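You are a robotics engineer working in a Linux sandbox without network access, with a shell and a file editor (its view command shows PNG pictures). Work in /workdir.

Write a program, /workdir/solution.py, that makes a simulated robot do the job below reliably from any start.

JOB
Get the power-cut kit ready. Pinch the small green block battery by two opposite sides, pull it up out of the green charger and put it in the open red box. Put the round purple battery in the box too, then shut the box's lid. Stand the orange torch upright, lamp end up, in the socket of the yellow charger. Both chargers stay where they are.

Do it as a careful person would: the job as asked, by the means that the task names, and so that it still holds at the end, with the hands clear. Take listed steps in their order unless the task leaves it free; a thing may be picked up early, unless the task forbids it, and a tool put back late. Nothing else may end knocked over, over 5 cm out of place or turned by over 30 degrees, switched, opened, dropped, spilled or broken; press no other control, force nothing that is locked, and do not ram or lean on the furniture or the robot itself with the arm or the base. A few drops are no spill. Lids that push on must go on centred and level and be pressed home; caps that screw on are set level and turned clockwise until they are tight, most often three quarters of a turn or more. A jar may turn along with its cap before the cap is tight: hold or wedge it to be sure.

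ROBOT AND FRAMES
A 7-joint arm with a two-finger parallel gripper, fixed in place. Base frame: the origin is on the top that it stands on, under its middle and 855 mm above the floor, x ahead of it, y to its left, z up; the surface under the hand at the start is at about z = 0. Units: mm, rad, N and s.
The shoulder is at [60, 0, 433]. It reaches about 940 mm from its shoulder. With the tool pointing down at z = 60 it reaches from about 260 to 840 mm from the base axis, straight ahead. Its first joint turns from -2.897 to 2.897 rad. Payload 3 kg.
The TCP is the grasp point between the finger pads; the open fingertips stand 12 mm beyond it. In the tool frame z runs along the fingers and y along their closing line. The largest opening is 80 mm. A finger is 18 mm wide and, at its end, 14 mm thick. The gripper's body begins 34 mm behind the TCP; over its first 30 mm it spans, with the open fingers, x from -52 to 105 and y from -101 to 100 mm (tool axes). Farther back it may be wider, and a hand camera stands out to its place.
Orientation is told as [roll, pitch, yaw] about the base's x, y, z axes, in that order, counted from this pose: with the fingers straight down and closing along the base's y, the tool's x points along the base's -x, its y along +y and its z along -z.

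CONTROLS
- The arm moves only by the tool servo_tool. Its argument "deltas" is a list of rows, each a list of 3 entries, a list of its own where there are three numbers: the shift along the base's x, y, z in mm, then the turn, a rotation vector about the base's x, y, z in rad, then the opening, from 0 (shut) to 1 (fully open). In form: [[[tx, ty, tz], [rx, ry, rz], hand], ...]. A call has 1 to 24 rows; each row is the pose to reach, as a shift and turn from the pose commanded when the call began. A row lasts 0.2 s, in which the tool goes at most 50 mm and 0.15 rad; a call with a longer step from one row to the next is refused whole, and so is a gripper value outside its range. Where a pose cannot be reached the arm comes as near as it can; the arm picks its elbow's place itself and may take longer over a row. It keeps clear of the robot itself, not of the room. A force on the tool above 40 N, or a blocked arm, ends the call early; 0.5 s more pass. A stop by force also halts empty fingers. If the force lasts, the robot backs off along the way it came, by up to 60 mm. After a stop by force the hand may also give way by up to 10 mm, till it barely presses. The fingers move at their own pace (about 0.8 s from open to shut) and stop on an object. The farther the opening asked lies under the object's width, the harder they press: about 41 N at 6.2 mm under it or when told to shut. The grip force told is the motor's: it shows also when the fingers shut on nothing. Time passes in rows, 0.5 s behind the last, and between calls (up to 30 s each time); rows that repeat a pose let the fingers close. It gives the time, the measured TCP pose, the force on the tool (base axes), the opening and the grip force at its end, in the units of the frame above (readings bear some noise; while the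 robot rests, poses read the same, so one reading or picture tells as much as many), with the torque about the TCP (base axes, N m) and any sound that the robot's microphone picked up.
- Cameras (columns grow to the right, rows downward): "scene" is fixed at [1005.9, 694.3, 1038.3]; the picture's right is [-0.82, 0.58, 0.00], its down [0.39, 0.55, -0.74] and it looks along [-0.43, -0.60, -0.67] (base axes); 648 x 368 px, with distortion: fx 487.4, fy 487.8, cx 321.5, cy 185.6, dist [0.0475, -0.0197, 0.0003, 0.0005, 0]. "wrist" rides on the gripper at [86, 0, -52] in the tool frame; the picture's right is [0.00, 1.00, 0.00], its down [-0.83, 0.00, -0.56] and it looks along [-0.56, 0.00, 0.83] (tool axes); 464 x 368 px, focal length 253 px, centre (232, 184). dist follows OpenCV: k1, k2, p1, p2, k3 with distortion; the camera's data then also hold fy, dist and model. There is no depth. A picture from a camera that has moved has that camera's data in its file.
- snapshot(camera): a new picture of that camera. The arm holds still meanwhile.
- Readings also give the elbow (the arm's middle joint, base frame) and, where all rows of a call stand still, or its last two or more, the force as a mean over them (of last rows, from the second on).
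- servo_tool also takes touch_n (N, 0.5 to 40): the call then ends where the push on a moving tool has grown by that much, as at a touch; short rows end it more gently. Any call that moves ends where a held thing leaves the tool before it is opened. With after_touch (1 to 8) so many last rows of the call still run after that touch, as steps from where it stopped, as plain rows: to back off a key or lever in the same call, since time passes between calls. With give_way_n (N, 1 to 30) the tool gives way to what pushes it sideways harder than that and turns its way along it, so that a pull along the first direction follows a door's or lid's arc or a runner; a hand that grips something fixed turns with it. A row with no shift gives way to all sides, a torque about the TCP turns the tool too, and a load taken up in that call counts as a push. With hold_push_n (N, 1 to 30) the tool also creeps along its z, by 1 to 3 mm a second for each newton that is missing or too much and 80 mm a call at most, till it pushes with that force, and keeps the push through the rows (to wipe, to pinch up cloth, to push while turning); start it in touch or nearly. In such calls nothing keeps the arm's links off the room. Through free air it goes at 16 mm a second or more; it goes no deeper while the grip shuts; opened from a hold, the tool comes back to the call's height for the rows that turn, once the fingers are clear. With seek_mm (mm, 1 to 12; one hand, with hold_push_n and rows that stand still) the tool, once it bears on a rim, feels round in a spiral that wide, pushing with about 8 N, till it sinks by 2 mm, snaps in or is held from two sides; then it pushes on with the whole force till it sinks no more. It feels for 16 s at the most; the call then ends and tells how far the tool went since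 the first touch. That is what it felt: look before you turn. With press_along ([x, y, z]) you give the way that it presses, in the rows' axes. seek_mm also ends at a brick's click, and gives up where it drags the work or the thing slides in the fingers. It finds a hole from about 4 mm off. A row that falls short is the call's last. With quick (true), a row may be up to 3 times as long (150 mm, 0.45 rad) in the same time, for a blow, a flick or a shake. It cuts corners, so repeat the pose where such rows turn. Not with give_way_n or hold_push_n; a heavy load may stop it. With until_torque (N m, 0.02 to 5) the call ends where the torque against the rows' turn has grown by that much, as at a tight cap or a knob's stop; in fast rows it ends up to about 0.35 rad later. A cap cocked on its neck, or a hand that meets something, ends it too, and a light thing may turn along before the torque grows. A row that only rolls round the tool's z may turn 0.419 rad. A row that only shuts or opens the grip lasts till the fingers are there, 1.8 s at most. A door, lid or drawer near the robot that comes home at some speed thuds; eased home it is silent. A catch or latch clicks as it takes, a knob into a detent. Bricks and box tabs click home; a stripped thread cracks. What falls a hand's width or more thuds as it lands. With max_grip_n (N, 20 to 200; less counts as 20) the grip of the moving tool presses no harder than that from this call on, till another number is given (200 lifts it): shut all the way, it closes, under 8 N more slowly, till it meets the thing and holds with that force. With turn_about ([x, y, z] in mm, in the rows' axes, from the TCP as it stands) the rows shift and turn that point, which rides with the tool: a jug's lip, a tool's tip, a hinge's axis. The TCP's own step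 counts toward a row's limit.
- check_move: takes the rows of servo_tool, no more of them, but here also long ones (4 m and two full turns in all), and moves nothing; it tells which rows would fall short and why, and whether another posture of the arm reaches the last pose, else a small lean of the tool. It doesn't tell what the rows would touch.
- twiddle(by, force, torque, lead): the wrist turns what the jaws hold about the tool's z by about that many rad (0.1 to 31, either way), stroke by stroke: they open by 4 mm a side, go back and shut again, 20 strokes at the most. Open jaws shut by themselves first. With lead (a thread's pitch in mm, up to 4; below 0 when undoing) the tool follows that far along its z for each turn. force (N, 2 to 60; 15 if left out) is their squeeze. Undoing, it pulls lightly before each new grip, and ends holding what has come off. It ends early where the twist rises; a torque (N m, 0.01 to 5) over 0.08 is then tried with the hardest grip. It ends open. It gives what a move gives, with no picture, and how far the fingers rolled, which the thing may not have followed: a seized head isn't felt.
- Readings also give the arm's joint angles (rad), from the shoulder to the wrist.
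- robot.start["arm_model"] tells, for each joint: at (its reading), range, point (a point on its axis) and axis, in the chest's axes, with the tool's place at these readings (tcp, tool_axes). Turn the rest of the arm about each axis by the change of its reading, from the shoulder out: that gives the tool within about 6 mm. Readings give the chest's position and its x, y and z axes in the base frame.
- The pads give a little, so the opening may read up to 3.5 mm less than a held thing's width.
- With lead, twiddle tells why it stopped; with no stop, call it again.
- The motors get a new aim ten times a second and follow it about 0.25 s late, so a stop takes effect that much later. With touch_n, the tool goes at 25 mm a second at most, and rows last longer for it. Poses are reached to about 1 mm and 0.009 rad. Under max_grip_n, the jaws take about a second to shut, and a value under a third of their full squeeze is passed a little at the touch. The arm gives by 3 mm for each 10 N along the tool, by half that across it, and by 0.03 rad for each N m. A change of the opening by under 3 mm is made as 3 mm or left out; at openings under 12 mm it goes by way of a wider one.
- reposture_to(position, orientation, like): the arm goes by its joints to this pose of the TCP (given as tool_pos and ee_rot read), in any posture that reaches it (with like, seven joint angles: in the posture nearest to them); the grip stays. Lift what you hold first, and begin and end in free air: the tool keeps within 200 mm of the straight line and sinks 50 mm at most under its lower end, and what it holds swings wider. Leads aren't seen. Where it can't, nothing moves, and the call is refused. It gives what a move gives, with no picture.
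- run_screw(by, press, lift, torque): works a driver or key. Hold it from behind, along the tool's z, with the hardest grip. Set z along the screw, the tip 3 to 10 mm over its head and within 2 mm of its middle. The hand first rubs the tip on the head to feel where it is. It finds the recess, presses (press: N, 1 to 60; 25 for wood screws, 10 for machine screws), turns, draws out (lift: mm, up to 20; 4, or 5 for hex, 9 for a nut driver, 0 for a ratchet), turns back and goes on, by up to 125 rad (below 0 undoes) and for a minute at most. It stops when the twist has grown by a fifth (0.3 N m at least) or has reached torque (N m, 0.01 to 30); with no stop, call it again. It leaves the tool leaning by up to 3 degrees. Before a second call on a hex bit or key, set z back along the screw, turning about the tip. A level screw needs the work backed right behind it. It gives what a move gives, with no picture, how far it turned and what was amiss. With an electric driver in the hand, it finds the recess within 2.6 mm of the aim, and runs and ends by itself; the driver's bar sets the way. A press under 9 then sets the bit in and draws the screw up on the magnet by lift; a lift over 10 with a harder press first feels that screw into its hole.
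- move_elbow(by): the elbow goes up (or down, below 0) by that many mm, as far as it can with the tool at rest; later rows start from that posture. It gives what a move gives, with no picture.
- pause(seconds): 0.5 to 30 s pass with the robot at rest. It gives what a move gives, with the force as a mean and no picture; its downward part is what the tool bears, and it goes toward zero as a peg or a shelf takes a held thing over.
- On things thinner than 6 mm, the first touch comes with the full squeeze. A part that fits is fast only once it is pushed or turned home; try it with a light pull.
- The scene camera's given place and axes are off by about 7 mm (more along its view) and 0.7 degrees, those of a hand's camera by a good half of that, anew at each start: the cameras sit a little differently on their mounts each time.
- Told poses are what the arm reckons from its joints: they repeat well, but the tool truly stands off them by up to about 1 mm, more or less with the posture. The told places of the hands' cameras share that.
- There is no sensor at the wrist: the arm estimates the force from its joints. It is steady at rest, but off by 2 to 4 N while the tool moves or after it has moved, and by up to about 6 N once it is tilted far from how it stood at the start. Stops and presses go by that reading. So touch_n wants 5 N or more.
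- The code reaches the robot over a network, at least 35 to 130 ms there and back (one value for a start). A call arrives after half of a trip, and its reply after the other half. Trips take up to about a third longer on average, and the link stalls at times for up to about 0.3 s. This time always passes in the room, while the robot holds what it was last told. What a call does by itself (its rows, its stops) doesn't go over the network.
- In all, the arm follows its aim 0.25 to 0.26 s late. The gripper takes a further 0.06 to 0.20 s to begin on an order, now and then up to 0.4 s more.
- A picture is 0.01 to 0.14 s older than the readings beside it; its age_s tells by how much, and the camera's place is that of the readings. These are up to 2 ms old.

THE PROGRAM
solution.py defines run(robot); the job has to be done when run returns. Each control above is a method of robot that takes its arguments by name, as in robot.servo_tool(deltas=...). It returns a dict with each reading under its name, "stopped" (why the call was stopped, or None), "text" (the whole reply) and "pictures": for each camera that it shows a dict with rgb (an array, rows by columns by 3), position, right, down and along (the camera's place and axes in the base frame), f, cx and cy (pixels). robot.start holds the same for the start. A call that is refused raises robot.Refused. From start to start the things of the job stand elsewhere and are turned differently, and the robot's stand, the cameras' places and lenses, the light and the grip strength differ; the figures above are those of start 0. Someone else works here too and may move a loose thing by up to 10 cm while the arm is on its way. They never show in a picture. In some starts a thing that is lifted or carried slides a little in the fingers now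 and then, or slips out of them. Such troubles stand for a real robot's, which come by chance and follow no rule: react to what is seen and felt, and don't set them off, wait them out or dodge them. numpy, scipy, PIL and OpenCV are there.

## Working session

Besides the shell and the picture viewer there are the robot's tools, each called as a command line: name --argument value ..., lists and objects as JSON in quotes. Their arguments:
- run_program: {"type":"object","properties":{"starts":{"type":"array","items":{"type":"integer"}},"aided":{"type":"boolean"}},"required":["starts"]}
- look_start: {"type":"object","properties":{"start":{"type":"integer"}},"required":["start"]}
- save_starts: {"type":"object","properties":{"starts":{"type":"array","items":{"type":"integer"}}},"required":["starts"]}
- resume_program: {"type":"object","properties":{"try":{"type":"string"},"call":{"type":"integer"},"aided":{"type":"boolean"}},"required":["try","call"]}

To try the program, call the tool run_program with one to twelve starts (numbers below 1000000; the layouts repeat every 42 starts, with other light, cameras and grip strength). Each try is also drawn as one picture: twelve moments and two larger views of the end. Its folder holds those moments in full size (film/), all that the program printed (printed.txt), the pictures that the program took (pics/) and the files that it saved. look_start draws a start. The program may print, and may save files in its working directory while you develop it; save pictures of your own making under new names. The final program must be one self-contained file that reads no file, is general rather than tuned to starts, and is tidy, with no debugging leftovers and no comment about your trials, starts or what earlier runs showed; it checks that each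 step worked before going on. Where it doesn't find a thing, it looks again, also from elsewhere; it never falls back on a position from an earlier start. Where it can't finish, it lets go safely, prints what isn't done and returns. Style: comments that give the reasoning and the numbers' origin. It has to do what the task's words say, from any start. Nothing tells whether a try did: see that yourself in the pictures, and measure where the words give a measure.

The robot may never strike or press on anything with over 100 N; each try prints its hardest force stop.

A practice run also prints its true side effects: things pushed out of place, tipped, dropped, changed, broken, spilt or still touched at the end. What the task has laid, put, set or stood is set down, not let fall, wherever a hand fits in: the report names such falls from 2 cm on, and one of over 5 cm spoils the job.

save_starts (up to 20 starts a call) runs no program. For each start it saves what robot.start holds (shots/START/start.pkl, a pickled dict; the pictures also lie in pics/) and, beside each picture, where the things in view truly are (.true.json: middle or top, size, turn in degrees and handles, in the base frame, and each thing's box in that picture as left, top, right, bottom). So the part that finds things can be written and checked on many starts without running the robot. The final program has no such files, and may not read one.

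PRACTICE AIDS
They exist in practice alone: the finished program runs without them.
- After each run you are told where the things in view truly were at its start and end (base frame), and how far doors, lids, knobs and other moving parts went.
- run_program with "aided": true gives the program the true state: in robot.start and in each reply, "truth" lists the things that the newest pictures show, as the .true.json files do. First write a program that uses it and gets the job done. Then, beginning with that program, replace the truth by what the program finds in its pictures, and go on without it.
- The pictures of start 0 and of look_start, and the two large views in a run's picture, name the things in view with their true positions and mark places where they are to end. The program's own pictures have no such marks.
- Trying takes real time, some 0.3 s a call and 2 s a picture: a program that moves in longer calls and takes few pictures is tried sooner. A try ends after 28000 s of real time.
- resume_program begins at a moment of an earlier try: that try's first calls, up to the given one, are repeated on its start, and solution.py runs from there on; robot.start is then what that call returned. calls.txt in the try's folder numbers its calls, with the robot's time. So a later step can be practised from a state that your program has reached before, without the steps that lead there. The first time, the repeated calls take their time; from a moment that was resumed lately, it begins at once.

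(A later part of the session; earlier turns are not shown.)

```bash
cd /workdir; cat src/p5_job.py
```

```text
# --------------------------------------------------------------------------------------- job

BOX_SHIFT = 40.0  # how far the box may be drawn aside; 50 would count as out of place


def grip_way(thing, grip, yaw, pitch, along):
    """The poses before a thing, at it, and with it lifted. The fingers go as deep as its middle,
    but their tips (12 past the TCP, 18 wide) stay 3 over what it rests in, and the palm (34 behind
    the TCP) stays 5 off its top."""
    ground = SOCKET_RIM if thing.floor == SOCKET_FLOOR else thing.floor
    top, cos, sin = thing.floor + grip.top, np.cos(pitch), abs(np.sin(pitch))
    jut = (grip.reach - along * np.cos(yaw) * np.sign(pitch)) * sin
    z = max(thing.floor + grip.top / 2, ground + 12 * cos + 9 * sin + 3, top - (29 - jut) / cos)
    at = pose_at([*thing.at([along, 0, 0])[:2], z], 0, pitch, thing.yaw + yaw)
    standoff = (top - z) * cos + jut + 28
    lift = 50 if thing.floor else 25  # clear of the box or charger, or just of the table
    return [shifted(at, -standoff * tool_axes(at)[:, 2]), at, shifted(at, lift * UP)]


def lid_way(box, along, yaw, pitch):
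    """Poses in which the shut fingers' tips come in behind the lid, `along` from its middle, and
    follow its arc, 118 from the hinge. Along any other line the lid would drag the light box."""
    extent = 9 * abs(np.sin(yaw)) + 14 * abs(np.cos(yaw))  # of the fingers, toward the lid
    tips = np.array([box.at(HINGE + turn(0, -angle) @ [along, -118, LID_TOP] + [0, extent, 0])
                     for angle in np.radians([111, 100, 88, 76, 64, 52, 40, 28, 16])])
    first = pose_at(tips[0], 0, pitch, box.yaw + yaw)
    fingers = tool_axes(first)[:, 2]
    return [shifted(first, -60 * fingers)] + [shifted(first, tip - tips[0] - 12 * fingers)
                                              for tip in tips]


def drag_way(box, side, yaw):
    """Poses in which the open fingers dip into the box, 21 short of the wall that lies toward
    `side` (a unit vector in the box's frame), and draw the box along by that wall."""
    wall = np.abs(side) @ [101, 65, 0] - 9  # where the fingers' middle is as they touch it
    return [pose_at(box.at(out * side + z * UP), 0, 0, box.yaw + yaw)
            for out, z in ((wall - 12, 75), (wall - 12, 34), (wall + BOX_SHIFT, 34))]


class Job:
    def __init__(self, robot):
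        self.robot, self.arm, self.world = robot, Arm(robot), World(robot)
        self.box_drawn, self.regrips = np.zeros(3), 0
        for camera in ("scene", "wrist"):
            self.world.update(self.world.take(camera, robot.start))

    # Looking and getting about

    def observe(self):
        """Looks with both cameras. Returns what the hand's camera shows, and how far a load has
        sunk in the fingers; a round battery cannot sink without falling out."""
        world, load = self.world, self.arm.load
        world.update(world.take("scene"), load and load.name)
        view = world.take("wrist")
        sunk = load.measure(view, self.arm.pose) if load and load.name != "cell" else 0.0
        return world.update(view, load and load.name), sunk

    def planner(self, ways, costs, opening=None, **allowed):
        opening = self.arm.width if opening is None else opening
        return Planner(self.arm, self.world.solids(), ways, costs, opening, **allowed)

    def travel(self, *planners):
        """Goes to where the planners' best way begins. Returns the planner's and the way's index.
        Empty fingers are first set to the planner's opening."""
        arm = self.arm
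        plans = [(plan, k) for k, plan in enumerate(map(Planner.plan, planners)) if plan]
        if not plans:
            raise NoWay(planners)
        (_, chosen, route), k = min(plans, key=lambda entry: entry[0][0])
        if not arm.load and abs(planners[k].opening - arm.width) > 2:
            arm.set_fingers(planners[k].opening)
        for step in route:
            (arm.swivel if len(step) == 7 else arm.go)(step)
        return k, chosen

    def look_at(self, point, distance, yaws=ALL_ROUND[::2], name=None):
        """Looks at a point from about that far, from above as far as the room allows. Returns what
        the hand's camera shows there."""
        blocking = [solid for solid in self.world.solids(**{name: None} if name else {})
                    if solid.name != "table"]
        ways, costs = [], []
        for yaw, pitch, far, aside in itertools.product(yaws, (-0.1, 0.25, CAMERA_TILT, 0.9),
                                                        (1, 1.25), (0, -0.3, 0.3)):
            axes = tool_axes(np.array([0, 0, 0, 0, pitch, yaw]))
            sight = axes @ [-np.sin(CAMERA_TILT), aside, np.cos(CAMERA_TILT)]
            sight *= far * distance / np.linalg.norm(sight)
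            ways.append([pose_at(point - sight - axes @ CAMERA, 0, pitch, yaw)])
            ray = point - np.outer(np.linspace(0.2, 1, 17), sight)
            hidden = any(gaps(solid, ray, 10).min() < 0 for solid in blocking)
            costs.append(3 * hidden + 2 * (far + sight[2] / distance) + far)
        try:
            self.travel(self.planner(ways, costs))
        except NoWay:
            return {}
        return self.observe()[0]

    def locate(self, name):
        """Looks at a thing where it is thought to be, again from another side, and failing that
        all over the table."""
        world, arm = self.world, self.arm
        sought = "green" if name == "block" and "green" in world.watched else name
        spots = [(0, 100), (220, 100), (220, 280), (0, 280), (-200, 200), (-180, 0), (100, -90)]
        for number, spot in enumerate([None, None] + spots):
            if spot:
                self.look_at(world.room.at([*spot, 0]), 330)
            thing = world.things.get(sought)
            if thing and not (spot and thing.doubt == LOST):
                distance = {"box": 330, "torch": 270}.get(name, 230) + 0.7 * thing.doubt
                yaws = arm.pose[5] + ALL_ROUND[4:21:2] if number else ALL_ROUND[::2]
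                if sought in self.look_at(np.vstack(thing.parts()).mean(0), distance, yaws, sought):
                    return world.things[name]
                if number:
                    world.things[sought] = thing.lost()
        if sought == "block":  # nowhere else, so it has stayed in its charger or dropped back in
            world.set_slot(True)
            return self.locate(name)
        raise Setback(f"the {name} is nowhere to be seen")

    def survey(self):
        """Finds the room, and calibrates both cameras on the chargers."""
        world, arm = self.world, self.arm
        # Without a charger the room is unknown, but the air above the box is free.
        for yaw in (0, 0.7, -0.7, 1.4, -1.4):
            if world.room:
                break
            box = world.things.get("box")
            spot = box.place if box else 420 * heading(np.arctan2(arm.pose[1], arm.pose[0]))
            arm.go(pose_at([*spot[:2], 340], 0, 0.2 * bool(yaw), yaw))
            self.observe()
        if not world.room:
            raise Setback("neither charger is to be seen")
        for side, along in ((0, 150), (-PI / 2, 120), (PI / 2, 90)):
            self.look_at(world.room.at([along, 20, 20]), 300,
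                         world.room.yaw + side + np.array([0, -0.3, 0.3]))
        for name in CHARGERS:
            if all(sighting[1] != name for sighting in world.sightings):
                self.locate(name)
        if world.doubts["wrist"] > 4:
            self.look_at(world.room.at([0, 20, 20]), 230, arm.pose[5] + ALL_ROUND[6:19:2])
        world.surveyed = True
        world.set_slot(True)

    def take_stock(self, needed):
        """Before each attempt at a step: frees the hand unless it holds what the step needs, and
        looks for whatever has been lost sight of."""
        world, arm = self.world, self.arm
        if arm.dropped:
            load, arm.dropped = arm.dropped, None
            foot = load.foot(arm.pose)
            world.things[load.name] = Thing(load.stance, *foot[:2], 0).lost()
            if load.name == "block" and world.floor_at("block", foot[:2]) == SOCKET_FLOOR:
                world.set_slot(True)
            self.observe()

        def missing():
            return [name for name in world.watched if not (arm.load and arm.load.name == name)
                    and (name not in world.things or world.things[name].doubt > 14)]

        if arm.load and (arm.load.name != needed or any(
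                world.things[name].doubt == LOST for name in missing())):
            self.set_aside()
        for name in world.watched:
            if not arm.load and name in missing():
                self.locate(name)

    # Taking and putting

    def pick(self, name):
        """Pinches a thing and lifts it."""
        world, arm = self.world, self.arm
        planned, planners, options = world.things[name], [], []
        for grip in planned.stance.grips:
            options.append(list(itertools.product([grip], grip.yaws, grip.pitches, grip.alongs)))
            planners.append(self.planner(
                [grip_way(planned, *option) for option in options[-1]],
                [grip.cost + 0.4 * grip.pitches.index(pitch) + abs(along - grip.alongs[0]) / 14
                 for _, _, pitch, along in options[-1]],
                grip.opening, target=name, touching=("table", "green")))
        k, chosen = self.travel(*planners)
        # A last look from close by, since the thing may have been moved meanwhile.
        self.observe()
        thing, grip = world.things[name], planned.stance.grips[k]
        if thing.doubt > 8:
            self.locate(name)
        if (thing.doubt > 8 or thing.stance is not planned.stance
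                or np.linalg.norm(thing.place - planned.place) > 8
                or abs(wrap(thing.yaw - planned.yaw)) > 0.15):
            raise Setback(f"the {name} lies elsewhere than planned")
        above, at, lifted = grip_way(thing, *options[k][chosen])
        above[5] = at[5] = lifted[5] = arm.pose[5] + wrap(at[5] - arm.pose[5])
        arm.go(above)
        if arm.feel(at, 9) and arm.pose[2] > at[2] + 4:
            arm.go(above)
            self.locate(name)
            raise Setback(f"the fingers met something on the way down to the {name}")
        arm.set_fingers(0)
        if "green" in world.watched and name == "block":
            world.set_slot(False)
        # The pads give, so the opening may read up to 3.5 mm less than the width.
        if not -5 < arm.width - grip.width < 3:
            arm.set_fingers(grip.opening)
            arm.go(above)
            world.things[name] = thing.lost()
            raise Setback(f"the fingers did not close on the {name}")
        del world.things[name]
        arm.load, rise, at = Load(name, thing, arm.pose, arm.width), lifted[2] - at[2], arm.pose
        if thing.stance is TORCH_DOWN and grip.width > 40:
            arm.load.stance, arm.load.up = TORCH_UP, arm.load.axes[:, 2]
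        arm.go(shifted(at, rise * UP), 10)
        # What has slid hangs by its very top and would soon fall, so it is put back and taken anew.
        if self.observe()[1] > 7 and self.regrips < 5:
            self.regrips += 1
            self.lower(at, rise)
            arm.set_fingers(grip.opening)
            world.things[name] = thing
            if name == "block" and thing.floor == SOCKET_FLOOR:
                world.set_slot(True)
            arm.go(shifted(arm.pose, rise * UP), 14)
            raise Setback(f"the {name} has slid in the fingers")

    def hold_over(self, spots, costs, height, yaws, touching=("table",)):
        """Takes the load to that height over the best of the spots, looks how it sits in the
        fingers by now, and returns the pose at which it would rest there."""
        arm, load = self.arm, self.arm.load
        # A battery settles by itself if it is set down askew by up to 0.25 rad.
        level = load.resting_pose(spots[0], 0)[4]
        leans = {0.0, 0.0 if load.name == "torch" else float(np.clip(0.25 - level, -0.25, 0.25))}
        options = list(itertools.product(spots, yaws, leans))
        rests = [load.resting_pose(*option) for option in options]
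        _, chosen = self.travel(self.planner(
            [[shifted(rest, height * UP), rest] for rest in rests],
            np.repeat(costs, len(yaws) * len(leans)) + [5 * abs(lean) for _, _, lean in options],
            arm.width + load.slack, touching=touching))
        self.observe()
        rest = load.resting_pose(*options[chosen])
        rest[5] = arm.pose[5] + wrap(rest[5] - arm.pose[5])
        return rest

    def lower(self, rest, slack):
        """Lowers the load toward the pose `rest` until it bears on something. Tells whether that
        is within `slack` above that pose. An early touch is felt for again, as it may be noise."""
        arm = self.arm
        arm.go(np.concatenate([rest[:2], arm.pose[2:3], rest[3:]]))
        while True:
            before = arm.pose[2]
            if not arm.feel(shifted(rest, -10 * UP)) or arm.pose[2] < rest[2] + 2:
                return True
            if before - arm.pose[2] < 2:
                return arm.pose[2] < rest[2] + slack

    def release(self, floor, rise):
        """Opens the fingers round the resting load and draws them straight up."""
        arm, load = self.arm, self.arm.load
        across = load.thing(arm.pose).axes @ load.stance.axes[0]
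        yaw = np.arctan2(across[1], across[0]) if load.stance.turns else 0.0
        place = load.thing(arm.pose).origin - placed(load.stance.shift, 0, 0, yaw)
        self.world.things[load.name] = Thing(load.stance, *place[:2], yaw, floor, 4)
        arm.set_fingers(arm.width + load.slack)
        arm.go(shifted(arm.pose, rise * UP), 14)

    def set_aside(self, no_way=None):
        """Sets the load down on a roomy spot nearby, well within the table's edges. If it has been
        in the way, the spot is one where it no longer is."""
        world, arm, load = self.world, self.arm, self.arm.load
        spots = world.room.at([(x, y, 0) for x in range(-150, 281, 43) for y in range(-20, 301, 40)])
        room = np.min([gaps(solid, spots + 20 * UP, 0) for solid in world.solids()
                       if solid.name != "table"], 0)
        costs = (np.linalg.norm(spots - load.foot(arm.pose), axis=1) / 150
                 + 4 * np.maximum(1 - room / 130, 0)
                 + np.maximum(np.linalg.norm(spots, axis=1) - 720, 0) / 50)
        best = [k for k in np.argsort(costs) if room[k] > 35 and not world.in_box(spots[k])]
        if no_way:
            for k in best:
                aside = Thing(load.stance, *spots[k, :2], 0, doubt=6)
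                costs[k] += min(no_way.strain_among(world.solids(torch=aside)), 20)
        best = sorted(best, key=lambda k: costs[k])[:12]
        rest = self.hold_over(spots[best], costs[best], 25, ALL_ROUND[::2])
        if not self.lower(rest, 24):
            arm.go(shifted(arm.pose, 30 * UP))
            raise Setback(f"the {load.name} met something above the table")
        self.release(0.0, 65)
        self.observe()

    def draw_box(self, side):
        """Draws the box along the table toward one of its sides."""
        world, arm, box = self.world, self.arm, self.world.things["box"]
        ways = [drag_way(box, side, np.arctan2(side[1], side[0]) + yaw) for yaw in ALONG]
        way = ways[self.travel(self.planner(ways, [0, 0], 50, touching=("box",)))[1]]
        self.check_box(box)
        if not arm.feel(way[1], 9):
            self.box_drawn += turn(2, box.yaw) @ side * BOX_SHIFT
            arm.feel(way[2], 14)
            arm.go(shifted(arm.pose, turn(2, box.yaw) @ side * -8), 8)
        arm.go(shifted(arm.pose, (way[0][2] - arm.pose[2]) * UP), 14)
        world.things["box"] = Thing(box.stance, *box.at(BOX_SHIFT * side)[:2], box.yaw, doubt=15)
        self.locate("box")

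    def make_room(self, no_way):
        """Takes the torch out of the way or, failing that, draws the box a little aside. A load
        is put down first, and so gets a new grip as well."""
        world, arm, box = self.world, self.arm, self.world.things["box"]
        target = no_way.planners[0].target
        torch_blocks = (target != "torch" and "torch" in world.things
                        and np.isfinite(no_way.strain_among(world.solids(torch=None))))
        if arm.load:
            torch_blocks = torch_blocks and np.isinf(no_way.strain_among(world.solids()))
            self.set_aside()
        if torch_blocks:
            self.pick("torch")
            self.set_aside(no_way)
        elif target and box.stance is not BOX_DOWN:
            sides = [heading(k * PI / 2) for k in range(4)]
            costs = [self.cost_of_drawing(box, side, no_way) for side in sides]
            if np.isfinite(min(costs)):
                self.draw_box(sides[np.argmin(costs)])

    def cost_of_drawing(self, box, side, no_way):
        """The strain that is left with the box drawn to a side, if it may go there."""
        world, drawn = self.world, Thing(box.stance, *box.at(BOX_SHIFT * side)[:2], box.yaw)
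        body, lid = drawn.parts()
        if (np.linalg.norm(self.box_drawn + drawn.place - box.place) > BOX_SHIFT + 1
                or not world.on_table(body, 20) or any(
                    gaps(solid, np.vstack([body, lid]), 0).min() < 0
                    for solid in world.solids(box=None) if solid.name not in ("table", "block"))):
            return np.inf
        if no_way.planners[0].target == "lid":
            return (self.lid_planner(drawn).plan() or [np.inf])[0]
        return min(no_way.strain_among(world.solids(box=drawn)),
                   no_way.strain_among(world.solids(box=drawn, torch=None)) + 5)

    def lid_planner(self, box):
        """The hand tips the lid straight from above or, too near the base for that, at a corner."""
        options = list(itertools.product((0, -36, 36, -72, 72), ALL_ROUND[::2], [0.0]))
        options += [(72 * np.cos(yaw), yaw, pitch) for yaw in ALONG for pitch in (0.3, 0.6, 0.9, 1.2)]
        return Planner(self.arm, self.world.solids(box=box),
                       [lid_way(box, *option) for option in options],
                       [abs(along) / 72 + pitch for along, _, pitch in options], 0, target="lid")

    def check_box(self, planned):
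        box = self.world.things["box"]
        if (box.doubt > 14 or np.linalg.norm(box.place - planned.place)
                + 100 * abs(wrap(box.yaw - planned.yaw)) > 12):
            raise Setback("the box stands elsewhere than planned")

    # The steps

    def stow(self, name):
        """Puts a battery into the box."""
        world, arm = self.world, self.arm
        if not arm.load:
            if world.in_box(world.things[name].place):
                return
            self.pick(name)
        box = world.things["box"]
        if box.stance is BOX_DOWN:
            self.locate("box")
            raise Setback("the box is not open")
        spots = np.array(list(itertools.product((-66, -33, 0, 33, 66), (-36, -12, 15), [BOX_FLOOR])))
        # The block goes toward an end, to leave the hand room for the round battery.
        costs = -np.abs(spots[:, 0]) / 40 * (name == "block")
        rest = self.hold_over(box.at(spots), costs, 62, box.yaw + ALL_ROUND[::2])
        self.check_box(box)
        # Unseen, the battery may hang up to 25 mm lower in the fingers; the rim is 38 higher.
        if not self.lower(rest, 28):
            arm.go(shifted(rest, 72 * UP))
            world.things["box"] = box.lost()
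            raise Setback(f"the {name} met something above the box's floor")
        self.release(BOX_FLOOR, 72)
        if not world.in_box(self.locate(name).place):
            raise Setback(f"the {name} is not in the box")

    def shut_lid(self):
        """Tips the lid over, and presses it home."""
        world, arm = self.world, self.arm
        box = self.locate("box")
        if box.stance is not BOX_DOWN:
            planner = self.lid_planner(box)
            way = planner.ways[self.travel(planner)[1]]
            self.observe()
            self.check_box(box)
            if arm.feel(way[1], 9):
                arm.go(way[0])
                raise Setback("the fingers met something behind the lid")
            arm.send(np.concatenate([np.linspace(a, b, 4)[1:] for a, b in zip(way[1:], way[2:])]))
            arm.go(shifted(arm.pose, 50 * UP))
            world.things["box"] = Thing(BOX_DOWN, box.x, box.y, box.yaw, doubt=10)
            world.watched = ["box", "yellow", "torch"]
            box = self.locate("box")
            if box.stance is not BOX_DOWN:
                raise Setback("the lid has not come down")
        for name in ("block", "cell"):
            world.things.pop(name, None)
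        # It rests on its catch, 5 mm high at the place where it is pressed, until it clicks home.
        shut = box.at(HINGE + [0, -120, LID_TOP + 12])
        ways = [[pose_at(shut + z * UP, 0, 0, yaw) for z in (30, 0)] for yaw in ALL_ROUND[::2]]
        above, home = ways[self.travel(self.planner(ways, np.zeros(len(ways)), 0, target="lid"))[1]]
        for force in (8, 16, 28, 38):
            touched = arm.go(shifted(home, -16 * UP), 2.5, touch_n=force)
            done = "click" in str(arm.reply.get("heard")) or (
                touched and abs(arm.pose[2] - home[2]) < 2)
            if done or not touched:
                break
        arm.go(above)
        if not done:
            raise Setback("the lid has not clicked shut")

    def charge_torch(self):
        """Stands the torch in the yellow charger's socket."""
        world, arm = self.world, self.arm
        if not arm.load:
            if self.torch_is_home():
                return
            self.locate("yellow")
            lay = world.things["torch"].stance is TORCH_DOWN
            self.pick("torch")
            if lay:
                self.set_aside()
                raise Setback("the torch lay on its side and has to be taken anew")
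        if arm.load.stance is not TORCH_UP:
            self.set_aside()
            raise Setback("the torch is not held upright")
        charger = world.things["yellow"]
        rest = self.hold_over([charger.at(SOCKET_FLOOR * UP)], [0], 48, ALL_ROUND,
                              ("table", "yellow"))
        now = world.things["yellow"]
        if now.doubt > 14 or np.linalg.norm(now.place - charger.place) > 8:
            raise Setback("the yellow charger stands elsewhere than planned")
        # The socket leaves 2.5 mm to each side, and the foot's bevel guides it in from 2 more.
        for aside in [np.zeros(3)] + [4 * heading(angle) for angle in ALL_ROUND[::4]]:
            if self.lower(shifted(rest, aside), 12):
                break
            arm.go(shifted(arm.pose, 10 * UP), 6)
        else:
            self.set_aside()
            raise Setback("the torch does not go into the socket")
        self.release(SOCKET_FLOOR, 65)
        if not self.torch_is_home():
            raise Setback("the torch does not stand in the socket")

    def torch_is_home(self):
        """Whether it stands in the socket; where it seems to, a look has to confirm it."""
        def seated(torch):
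            return torch.stance is TORCH_UP and torch.floor == SOCKET_FLOOR

        return seated(self.world.things["torch"]) and seated(self.locate("torch"))

    def withdraw(self):
        """Takes the hand well clear, with a last look at the box."""
        if self.locate("box").stance is not BOX_DOWN:
            raise Setback("the lid is not down")

    # Going through them

    def see_through(self, aim, step, needs=None):
        """Attempts a step until it has worked, and tells whether it has."""
        no_way = None
        for _ in range(12):
            try:
                if self.world.surveyed:
                    self.take_stock(needs)
                if no_way:
                    blocked, no_way = no_way, None
                    self.make_room(blocked)
                    self.take_stock(needs)
                step()
                return True
            except Setback as setback:
                print(f"{aim}: {setback}")
                no_way = setback if isinstance(setback, NoWay) else None
        return False

    def let_go(self):
        """Sets a load down, on a free spot or else right below, and lifts the hand clear."""
        arm = self.arm
        for put_down in (self.set_aside, self.set_down_here):
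            try:
                if arm.load:
                    put_down()
            except Setback as setback:
                print(f"letting go: {setback}")

    def set_down_here(self):
        arm = self.arm
        self.lower(shifted(arm.pose, -arm.load.foot(arm.pose)[2] * UP), 0)
        self.release(0.0, 65)


def run(robot):
    job = Job(robot)
    steps = [("finding the chargers", job.survey),
             ("the block battery in the box", lambda: job.stow("block"), "block"),
             ("the round battery in the box", lambda: job.stow("cell"), "cell"),
             ("the lid shut", job.shut_lid),
             ("the torch in its charger", job.charge_torch, "torch"),
             ("the hand clear", job.withdraw)]
    for number, step in enumerate(steps):
        if not job.see_through(*step):
            job.let_go()
            print("Not done:", ", ".join(aim for aim, *_ in steps[number:]))
            return
    print("Done.")
```

```bash
cd /workdir; cat src/p3_arm.py
```

```text
# --------------------------------------------------------------------------------------- arm

# From each joint to the next, the last to the TCP, as robot.start["arm_model"] gives them with all
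# joints at zero. The joints turn about z and y by turns.
LINKS = np.array([(60, 0, 433), (0, 0, 0), (0, 0, 0), (82.5, 0, 316), (-82.5, 0, 384), (0, 0, 0),
                  (-88, 0, 0), (0, 0, 207)])
# The joints' ranges less 0.1 rad. The elbow also stays 0.3 rad short of its full stretch at 0.47.
JOINTS_LOW = np.array([-2.76, -1.62, -2.76, 0.77, -2.76, -0.47, -3.54])
JOINTS_HIGH = np.array([2.76, 1.62, 2.76, 2.94, 2.76, 3.02, 1.97])
CAMERA = np.array([86.0, 0.0, -52.0])  # in the tool's frame
CAMERA_TILT = 0.594                    # the pitch at which the camera looks straight down
COMFORT = 25.0                         # room beyond a solid's margin that is kept where it can be


def beads(link, first, last, count):
    """Balls (link, x, y, z, radius) in a row."""
    return [(link, *ball) for ball in np.linspace(first, last, count)]


# Balls that enclose the arm, fitted to its outline in the scene camera. Link 7 is the hand.
ARM_BALLS = np.array(
    beads(2, (0, 0, 150, 64), (0, 0, 250, 64), 3) + beads(3, (0, -55, 0, 60), (0, 55, 0, 60), 4)
    + beads(3, (-60, 0, 60, 62), (-82, 0, 160, 60), 3)
    + beads(4, (0, 20, -200, 57), (0, 80, -130, 42), 3)
    + beads(4, (0, 85, -100, 40), (0, 85, -40, 47), 3) + beads(4, (0, 0, 0, 55), (0, 78, 0, 57), 3)
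    + beads(5, (-44, 0, 0, 52), (-88, 0, 0, 50), 2)
    + beads(5, (-88, 0, -38, 50), (-88, 0, 66, 47), 5)
    + beads(7, (0, 0, -122, 46), (0, -62, -126, 31), 3)
    + beads(7, (0, 45, -116, 20), (0, 80, -104, 24), 2)
    + beads(7, (0, -76, -80, 28), (0, 73, -80, 28), 7)
    + beads(7, (0, -83, -54, 20), (0, 81, -54, 20), 10)
    + beads(7, (-41, -9, -53, 14), (-41, 9, -53, 14), 2) + [(7, -33, 0, -78, 26)]
    + beads(7, (92, 0, -60, 23), (40, 0, -105, 19), 3))
# The same for a finger (x, y, z, radius), with y from its pad's face.
FINGER_BALLS = np.array([(0, 7, 3, 10), (0, 9, -10, 12), (0, 12, -24, 14)], float)


def tool_axes(poses):
    return (turn(2, poses[..., 5]) @ turn(1, poses[..., 4]) @ turn(0, poses[..., 3])) * [-1, 1, -1]


def pose_at(position, roll, pitch, yaw):
    """A pose, with the yaw taken within the span that the last joint allows at this bearing."""
    middle = np.arctan2(position[1], position[0] - LINKS[0, 0]) + PI / 4
    return np.array([*position, roll, pitch, middle + wrap(yaw - middle)])


def shifted(pose, shift):
    return pose + np.append(shift, [0, 0, 0])


def effort(change):
    """The length of a move, with a turn counted as on a lever of 300 mm."""
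    return np.maximum(np.linalg.norm(change[..., :3], axis=-1),
                      300 * np.linalg.norm(change[..., 3:], axis=-1))


def link_frames(joints):
    """Origins and axes of the seven links and the tool, for an array of postures."""
    origins, frames = [], []
    origin, axes = 0.0, np.broadcast_to(np.eye(3), joints.shape[:-1] + (3, 3))
    for k, link in enumerate(LINKS):
        origin = origin + axes @ link
        if k < 7:
            axes = axes @ turn(2 - k % 2, joints[..., k])
        origins.append(origin)
        frames.append(axes)
    return np.stack(origins, -2), np.stack(frames, -3)


def reach(joints, poses, rounds=2):
    """Postures near the given ones with the tool at the poses, and whether it gets there.
    The controller moves the joints as little as it can, and so does this."""
    wanted = tool_axes(poses)
    for _ in range(rounds):
        origins, axes = link_frames(joints)
        spins = np.stack([axes[..., k, :, 2 - k % 2] for k in range(7)], -2)
        levers = np.cross(spins, origins[..., 7:, :] - origins[..., :7, :]) / 300
        slopes = np.concatenate([levers, spins], -1)
        miss = np.concatenate([(poses[..., :3] - origins[..., 7, :]) / 300,
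                               np.cross(axes[..., 7, :, :], wanted, axis=-2).sum(-1) / 2], -1)
        weights = np.linalg.solve(slopes.swapaxes(-1, -2) @ slopes + 1e-4 * np.eye(6),
                                  miss[..., None])
        joints = joints + np.clip((slopes @ weights)[..., 0], -0.4, 0.4)
    return joints, np.abs(miss).max(-1) < 0.03


def trace(joints, paths, step):
    """The postures that the arm passes on paths of straight legs, and which paths it can keep to."""
    joints = np.broadcast_to(joints, (len(paths), 7))
    postures, kept = [joints], np.ones(len(paths), bool)
    for start, end in zip(paths.swapaxes(0, 1), paths.swapaxes(0, 1)[1:]):
        for poses in np.linspace(start, end, int(effort(end - start).max() / step) + 2)[1:]:
            joints, reached = reach(joints, poses)
            postures.append(joints)
            kept &= reached
    return np.stack(postures, 1), kept


def swivels(joints, poses):
    """Each posture, then four to either side of it with the elbow swung round and the tool still."""
    family = [reach(joints, poses, 4)[0]]
    for side in (-1, 1):
        joints, nudge = family[0], side * np.array([1.0, 0, -1, 0, 0, 0, 0])
        for _ in range(4):
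            nudge = 0.35 * nudge / (np.linalg.norm(nudge, axis=-1, keepdims=True) + 1e-9)
            family.append(reach(joints + nudge, poses, 3)[0])
            joints, nudge = family[-1], family[-1] - joints
    return np.stack(family, 1)


def gaps(solid, centres, radii):
    """How much more than its margin each ball keeps from a solid."""
    beyond = np.abs((centres - solid.centre) @ solid.axes) - solid.half

    def corner(a, b):
        return np.hypot(np.maximum(a, 0), np.maximum(b, 0)) + np.minimum(np.maximum(a, b), 0)

    return (corner(corner(beyond[..., 0], beyond[..., 1]) - solid.radius, beyond[..., 2])
            - radii - solid.margin)


class Setback(Exception):
    """Something did not go as planned, and the step has to take stock and go on from there."""


class NoWay(Setback):
    """The arm cannot get there as things stand. `planners` are those that found no way."""

    def __init__(self, planners):
        super().__init__("the arm finds no free way")
        self.planners = planners

    def strain_among(self, solids):
        """The least strain of any of the ways, if the obstacles were these."""
        return min(planner.strain(*planner.traced, True, solids).min() for planner in self.planners)


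class Load:
    """A thing in the hand: the width it was taken at and, in the tool's frame, its axes, its origin
    and the direction `up` that is to be vertical when it is set down."""

    def __init__(self, name, thing, pose, width):
        self.name, self.stance, self.shape, self.width = name, thing.stance, thing.shape, width
        axes = tool_axes(pose)
        self.axes, self.origin = axes.T @ thing.axes, (thing.origin - pose[:3]) @ axes
        self.origin[1] = 0  # the fingers centre it
        self.up, self.taken = UP @ axes, (self.axes, self.origin)
        self.slack = 26 if name == "torch" else 10  # by which the fingers open to let it go

    def thing(self, pose):
        axes = tool_axes(pose)
        return Thing(Stance("held", self.shape, 0, axes @ self.axes, pose[:3] + axes @ self.origin),
                     0, 0, 0)

    def foot(self, pose):
        """The point under the load's middle, at the level of its lowest point."""
        thing = self.thing(pose)
        points = np.vstack(thing.parts() + thing.covers())
        middle = thing.origin if self.stance is TORCH_UP else points.mean(0)
        return np.append(middle[:2], points[:, 2].min())

    def resting_pose(self, spot, yaw, lean=0.0):
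        """The tool's pose at which the load rests on a spot, level or with that much more pitch."""
        x, y, z = self.up * [-1, 1, -1]
        pose = np.array([0, 0, 0, np.arctan2(y, z), np.arctan2(-x, np.hypot(y, z)) + lean, yaw])
        return pose_at(spot - self.foot(pose), *pose[3:])

    def balls(self):
        return [(*(self.origin + z * self.axes[:, 2]), radius) for z, radius in self.shape.balls]

    def measure(self, view, pose):
        """Fits where the load sits in the fingers, and tells how far it has sunk in them."""
        down = -UP @ tool_axes(pose)
        shifts = np.array([down, np.cross([0, 1, 0], down), [0, 1, 0]])

        def hold(values):
            swing = turn(1, values[3]) @ turn(0, values[4])
            self.axes = swing @ self.taken[0]
            self.origin = swing @ self.taken[1] + values[:3] @ shifts
            return self.thing(pose)

        def misfit(values):  # the last value takes up a blur or shade that widens the outline
            thing = hold(values)
            return 0.3 * (view.misfit(edge, thing.parts(), thing.covers()) - values[5])

        # First roughly: where it covers most of its own colour and least of the table and box.
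        votes = view.masks[self.shape.colour].astype(int) - view.masks["wood"] - view.masks["red"]
        guesses = [np.array([sunk, 0, 0, swing, 0, 0]) for sunk in range(0, 28, 3)
                   for swing in ((0, -0.15, 0.15, -0.35, 0.35) if self.name == "torch" else (0,))]
        best = max(guesses, key=lambda values: votes[view.silhouette(hold(values)) > 0].sum()
                   - 10 * values[0] - 300 * abs(values[3]))
        silhouette = view.silhouette(hold(best))
        blobs = [blob for blob in view.blobs(self.shape.colour) if overlap(blob, silhouette)[1] > 0.5]
        if self.name == "torch" and blobs:
            edge = view.outline(blobs[0])
            best = settle(misfit, best, [5, 1, 0.7, 0.1, 0.015, 0.7], (3, 2, 1, 0.6, 0.4, 0.3, 0.3))
        hold(best)
        if self.stance is TORCH_UP:
            self.up = self.axes[:, 2]
        return best[0]


class Arm:
    """The robot's state as last read, and the moves that change it."""

    def __init__(self, robot):
        self.robot, self.pose, self.load, self.dropped = robot, np.zeros(6), None, None
        self.read(robot.start)
        self.opening = FULL_OPENING

    def read(self, reply):
        angles = self.pose[3:] + wrap(np.array(reply["ee_rot"]) - self.pose[3:])
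        self.pose = np.append(reply["tool_pos"], angles)
        self.joints = np.array(reply["joint angles"], float)
        self.width, self.force = reply["gripper_width"], np.array(reply["wrist_force"], float)
        self.reply = reply

    def call(self, control, **arguments):
        """Makes a move. Tells whether it ended at a touch that was asked for."""
        try:
            self.read(control(**arguments))
        except self.robot.Refused as refusal:
            raise Setback(f"a move was refused: {refusal}") from None
        stop = self.reply["stopped"] or ""
        if self.load and ("left the tool" in stop or self.width < self.load.width / 2):
            self.dropped, self.load = self.load, None
            raise Setback(f"the {self.dropped.name} has slipped out of the fingers")
        touched = "as much as was asked" in stop
        if stop and not touched:
            raise Setback(stop)
        return touched

    def send(self, poses, **guards):
        turns = Rotation.from_matrix(tool_axes(poses) @ tool_axes(self.pose).T).as_rotvec()
        rows = [[(pose[:3] - self.pose[:3]).tolist(), by.tolist(), self.opening / FULL_OPENING]
                for pose, by in zip(poses, turns)]
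        return self.call(self.robot.servo_tool, deltas=rows, **guards)

    def swivel(self, posture):
        self.call(self.robot.reposture_to, position=self.pose[:3].tolist(),
                  orientation=wrap(self.pose[3:]).tolist(), like=posture.tolist())

    def go(self, target, stride=None, **guards):
        """Straight to a pose by `stride` mm a row, easing in and out; slower with a load, so that
        it falls nearly straight if it slips. Tells whether it ended at a touch."""
        stride = stride or (18 if self.load else 36)
        for left in range(int(effort(target - self.pose) / stride / 21) + 1, 0, -1):
            change = (target - self.pose) / left
            count = min(int(effort(change) / stride) + 3, 24)
            speeds = np.minimum(np.minimum(np.arange(count), np.arange(count)[::-1]) + 1, 3)
            if self.send(self.pose + np.outer(np.cumsum(speeds) / speeds.sum(), change), **guards):
                return True
        return False

    def feel(self, target, force=7.0):
        """Slowly toward a pose until something is touched. The force reading wanders by up to 4 N,
        so 7 N is about the least that tells a touch."""
        return self.go(target, 4, touch_n=force)

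    def set_fingers(self, opening):
        self.opening = float(np.clip(opening, 0, FULL_OPENING))
        if self.opening:
            self.load = None
        self.send(np.array([self.pose] * 2))


class Planner:
    """Chooses among ways to do something, and finds a free route to where that way begins.

    A way is a short path of poses that is laid out to fit the hand to its `target`. On it the
    fingers and the load may touch the solids named in `touching`."""

    def __init__(self, arm, solids, ways, costs, opening, target=None, touching=()):
        self.arm, self.solids, self.ways, self.costs = arm, solids, np.array(ways), np.array(costs)
        self.opening, self.target, self.touching = opening, target, touching
        loose = [(7, x, side * (opening / 2 + y), z, radius)
                 for side in (-1, 1) for x, y, z, radius in FINGER_BALLS]
        loose += [(7, *ball) for ball in arm.load.balls()] if arm.load else []
        self.balls = np.vstack([ARM_BALLS, loose])
        self.random, self.traced = np.random.default_rng(0), None

    def centres(self, joints):
        origins, axes = link_frames(joints)
        links = self.balls[:, 0].astype(int)
        return origins[..., links, :] + (axes[..., links, :, :] @ self.balls[:, 1:4, None])[..., 0]

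    def room(self, postures, working, solids):
        """For each named obstacle nearby, its least gap to the arm in each posture."""
        centres, present = self.centres(postures), self.centres(self.arm.joints)
        low, high = centres.min((0, 1)), centres.max((0, 1))
        sweep = self.balls[:, 4] + np.linalg.norm(high - low, axis=1) / 2
        least = {}
        for solid in solids:
            near = gaps(solid, (low + high) / 2, sweep) < COMFORT
            if working and solid.name in self.touching:
                near[len(ARM_BALLS):] = False
            if working and solid.name == self.target:
                near &= self.balls[:, 0] < 7
            if near.any():
                gap = gaps(solid, centres[..., near, :], self.balls[near, 4])
                if not working:  # what is already too close only must not come closer still
                    gap += np.maximum(2 - gaps(solid, present[near], self.balls[near, 4]), 0)
                least[solid.name] = np.minimum(least.get(solid.name, np.inf), gap.min(-1))
        return least

    def strain(self, postures, kept, working, solids=None):
        """For each row of postures a cost for tight places and for joints near their limits, which
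        is infinite where the arm cannot go."""
        def squeeze(share):
            tight = np.maximum(1 - share, 0) ** 2
            return np.where(share.min(1) >= 0, tight.max(1) + tight.mean(1), np.inf)

        leeway = np.minimum(postures - np.minimum(JOINTS_LOW, self.arm.joints - 0.02),
                            np.maximum(JOINTS_HIGH, self.arm.joints + 0.02) - postures).min(-1)
        costs = np.where(kept, squeeze(leeway / 0.3), np.inf)
        able = np.isfinite(costs)
        if able.any():
            for name, gap in self.room(postures[able], working, solids or self.solids).items():
                costs[able] += squeeze(gap / COMFORT) * (0.5 if name in ("table", "box") else 2)
        return costs

    def routes(self, start, goal, spread):
        """Paths of three legs to a goal: straight, up and over, and by random detours."""
        routes = [[start, start, goal, goal], [start, goal, goal, goal]]
        for lift in (0, 25, 50, 90, 140, 200):
            level = max(start[2], goal[2]) + lift
            first, last = (shifted(pose, (level - pose[2]) * UP) for pose in (start, goal))
            routes += [[start, first, last, goal], [start, first, goal, goal],
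                       [start, start, last, goal], [start, last, goal, goal]]
        while len(routes) < 80:
            vias = []
            for share, twist in np.sort(self.random.uniform(-0.4, 1.4, (2, 2)).clip(0, 1), 0):
                via = start + (goal - start) * np.repeat([share, twist], 3)
                offset = spread * self.random.normal(size=3)
                via[:3] += offset[0], offset[1], abs(offset[2]) * self.random.choice([-0.4, 0.3, 1])
                vias.append(via)
            routes.append([start, *vias, goal])
        return np.array(routes)

    def route(self, start, joints, way, posture, spread):
        """The best free route to a way, as poses (6 numbers) to go to and postures (7) to swivel
        to, and the posture at its end; or None. If a posture is wanted there, the rest of the route
        is traced backward from it, and the elbow swivels after the first leg to join the two."""
        routes = self.routes(start, way[0], spread)
        head, kept = trace(joints, routes[:, :2], 24)
        if posture is None:
            tail, rest_kept = trace(head[:, -1], routes[:, 1:], 24)
            bridge = head[:, :0]
        else:
            tail, rest_kept = trace(posture, routes[:, :0:-1], 24)
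            tail = tail[:, ::-1]
            bridge, joined = reach(np.linspace(head[:, -1], tail[:, 0], 9, axis=1)[:, 1:],
                                   routes[:, 1:2], 4)
            kept &= joined.all(1) & (np.abs(np.diff(bridge, axis=1)).max((1, 2)) < 0.4)
        cost = self.strain(np.concatenate([head, bridge, tail], 1), kept & rest_kept, False)
        cost += self.strain(*trace(tail[:, -1], np.tile(way, (len(routes), 1, 1)), 12), True)
        legs = effort(np.diff(routes, axis=1))
        cost += (legs + 40 * (legs > 0)).sum(1) / 500
        if self.arm.load:  # carried low, so that it does not fall far if it slips
            cost += (legs * (routes[:, 1:, 2] + routes[:, :-1, 2]) / 2).sum(1) / 30000
        best = cost.argmin()
        if np.isinf(cost[best]):
            return None
        # A swivel goes straight in the joints, so the tool stays in place only over short steps.
        steps, last = [routes[best, 1]] if legs[best, 0] else [], head[best, -1]
        for k, posture in enumerate(bridge[best]):
            if k == 7 or np.abs(bridge[best, k + 1] - last).max() > 0.5:
                steps.append(posture)
                last = posture
        return steps + list(routes[best, 2:][legs[best, 1:] > 0]), tail[best, -1]

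    def choose(self, start, joints, ways, costs, spreads):
        """The best way that the arm can get to from a pose and follow, as its cost, its index, the
        route there and the posture at the route's end; or None."""
        straight = np.stack([np.tile(start, (len(ways), 1)), ways[:, 0]], 1)
        postures = swivels(trace(joints, straight, 40)[0][:, -1], ways[:, 0])
        ways = np.concatenate([ways[:, :1], ways], 1)
        traced = trace(postures.reshape(-1, 7), ways.repeat(9, 0), 15)
        self.traced = self.traced or traced
        costs = (self.strain(*traced, True).reshape(-1, 9) + [0, 0.3, 0.4, 0.5, 0.6, 0.3, 0.4, 0.5, 0.6]
                 + (costs + effort(ways[:, 0] - start) / 1000)[:, None])
        # Where one way has no route, those with the hand turned alike seldom have one.
        order, ranks = [], costs.min(1)
        while len(order) < 6 and np.isfinite(ranks.min()):
            order.append(ranks.argmin())
            ranks[np.abs(ways[:, 0, 3:] - ways[order[-1], 0, 3:]).max(1) < 0.3] += 2
            ranks[order[-1]] = np.inf
        for spread, k in itertools.product(spreads, order):
            for swivel in np.argsort(costs[k])[:2]:
                found = np.isfinite(costs[k, swivel]) and self.route(
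                    start, joints, ways[k], postures[k, swivel] if swivel else None, spread)
                if found:
                    return costs[k, swivel], k, *found
        return None

    def plan(self):
        """The best way's cost, its index and the route there, or None. If there is a free way but
        no direct route, the arm goes by way of a roomy place higher up."""
        arm = self.arm
        direct = self.choose(arm.pose, arm.joints, self.ways, self.costs, (60, 130))
        if direct:
            return direct[:3]
        for _ in range(4 if np.isfinite(self.strain(*self.traced, True).min()) else 0):
            hubs = shifted(arm.pose, [0, 0, 110]) + self.random.normal(size=(40, 1, 6)) * [
                90, 90, 50, 0, 0.2, 0.8]
            first = self.choose(arm.pose, arm.joints, hubs, np.zeros(len(hubs)), (60,))
            second = first and self.choose(hubs[first[1], 0], first[3], self.ways, self.costs, (90,))
            if second:
                return second[0] + 2, second[1], first[2] + second[2]
        return None
```

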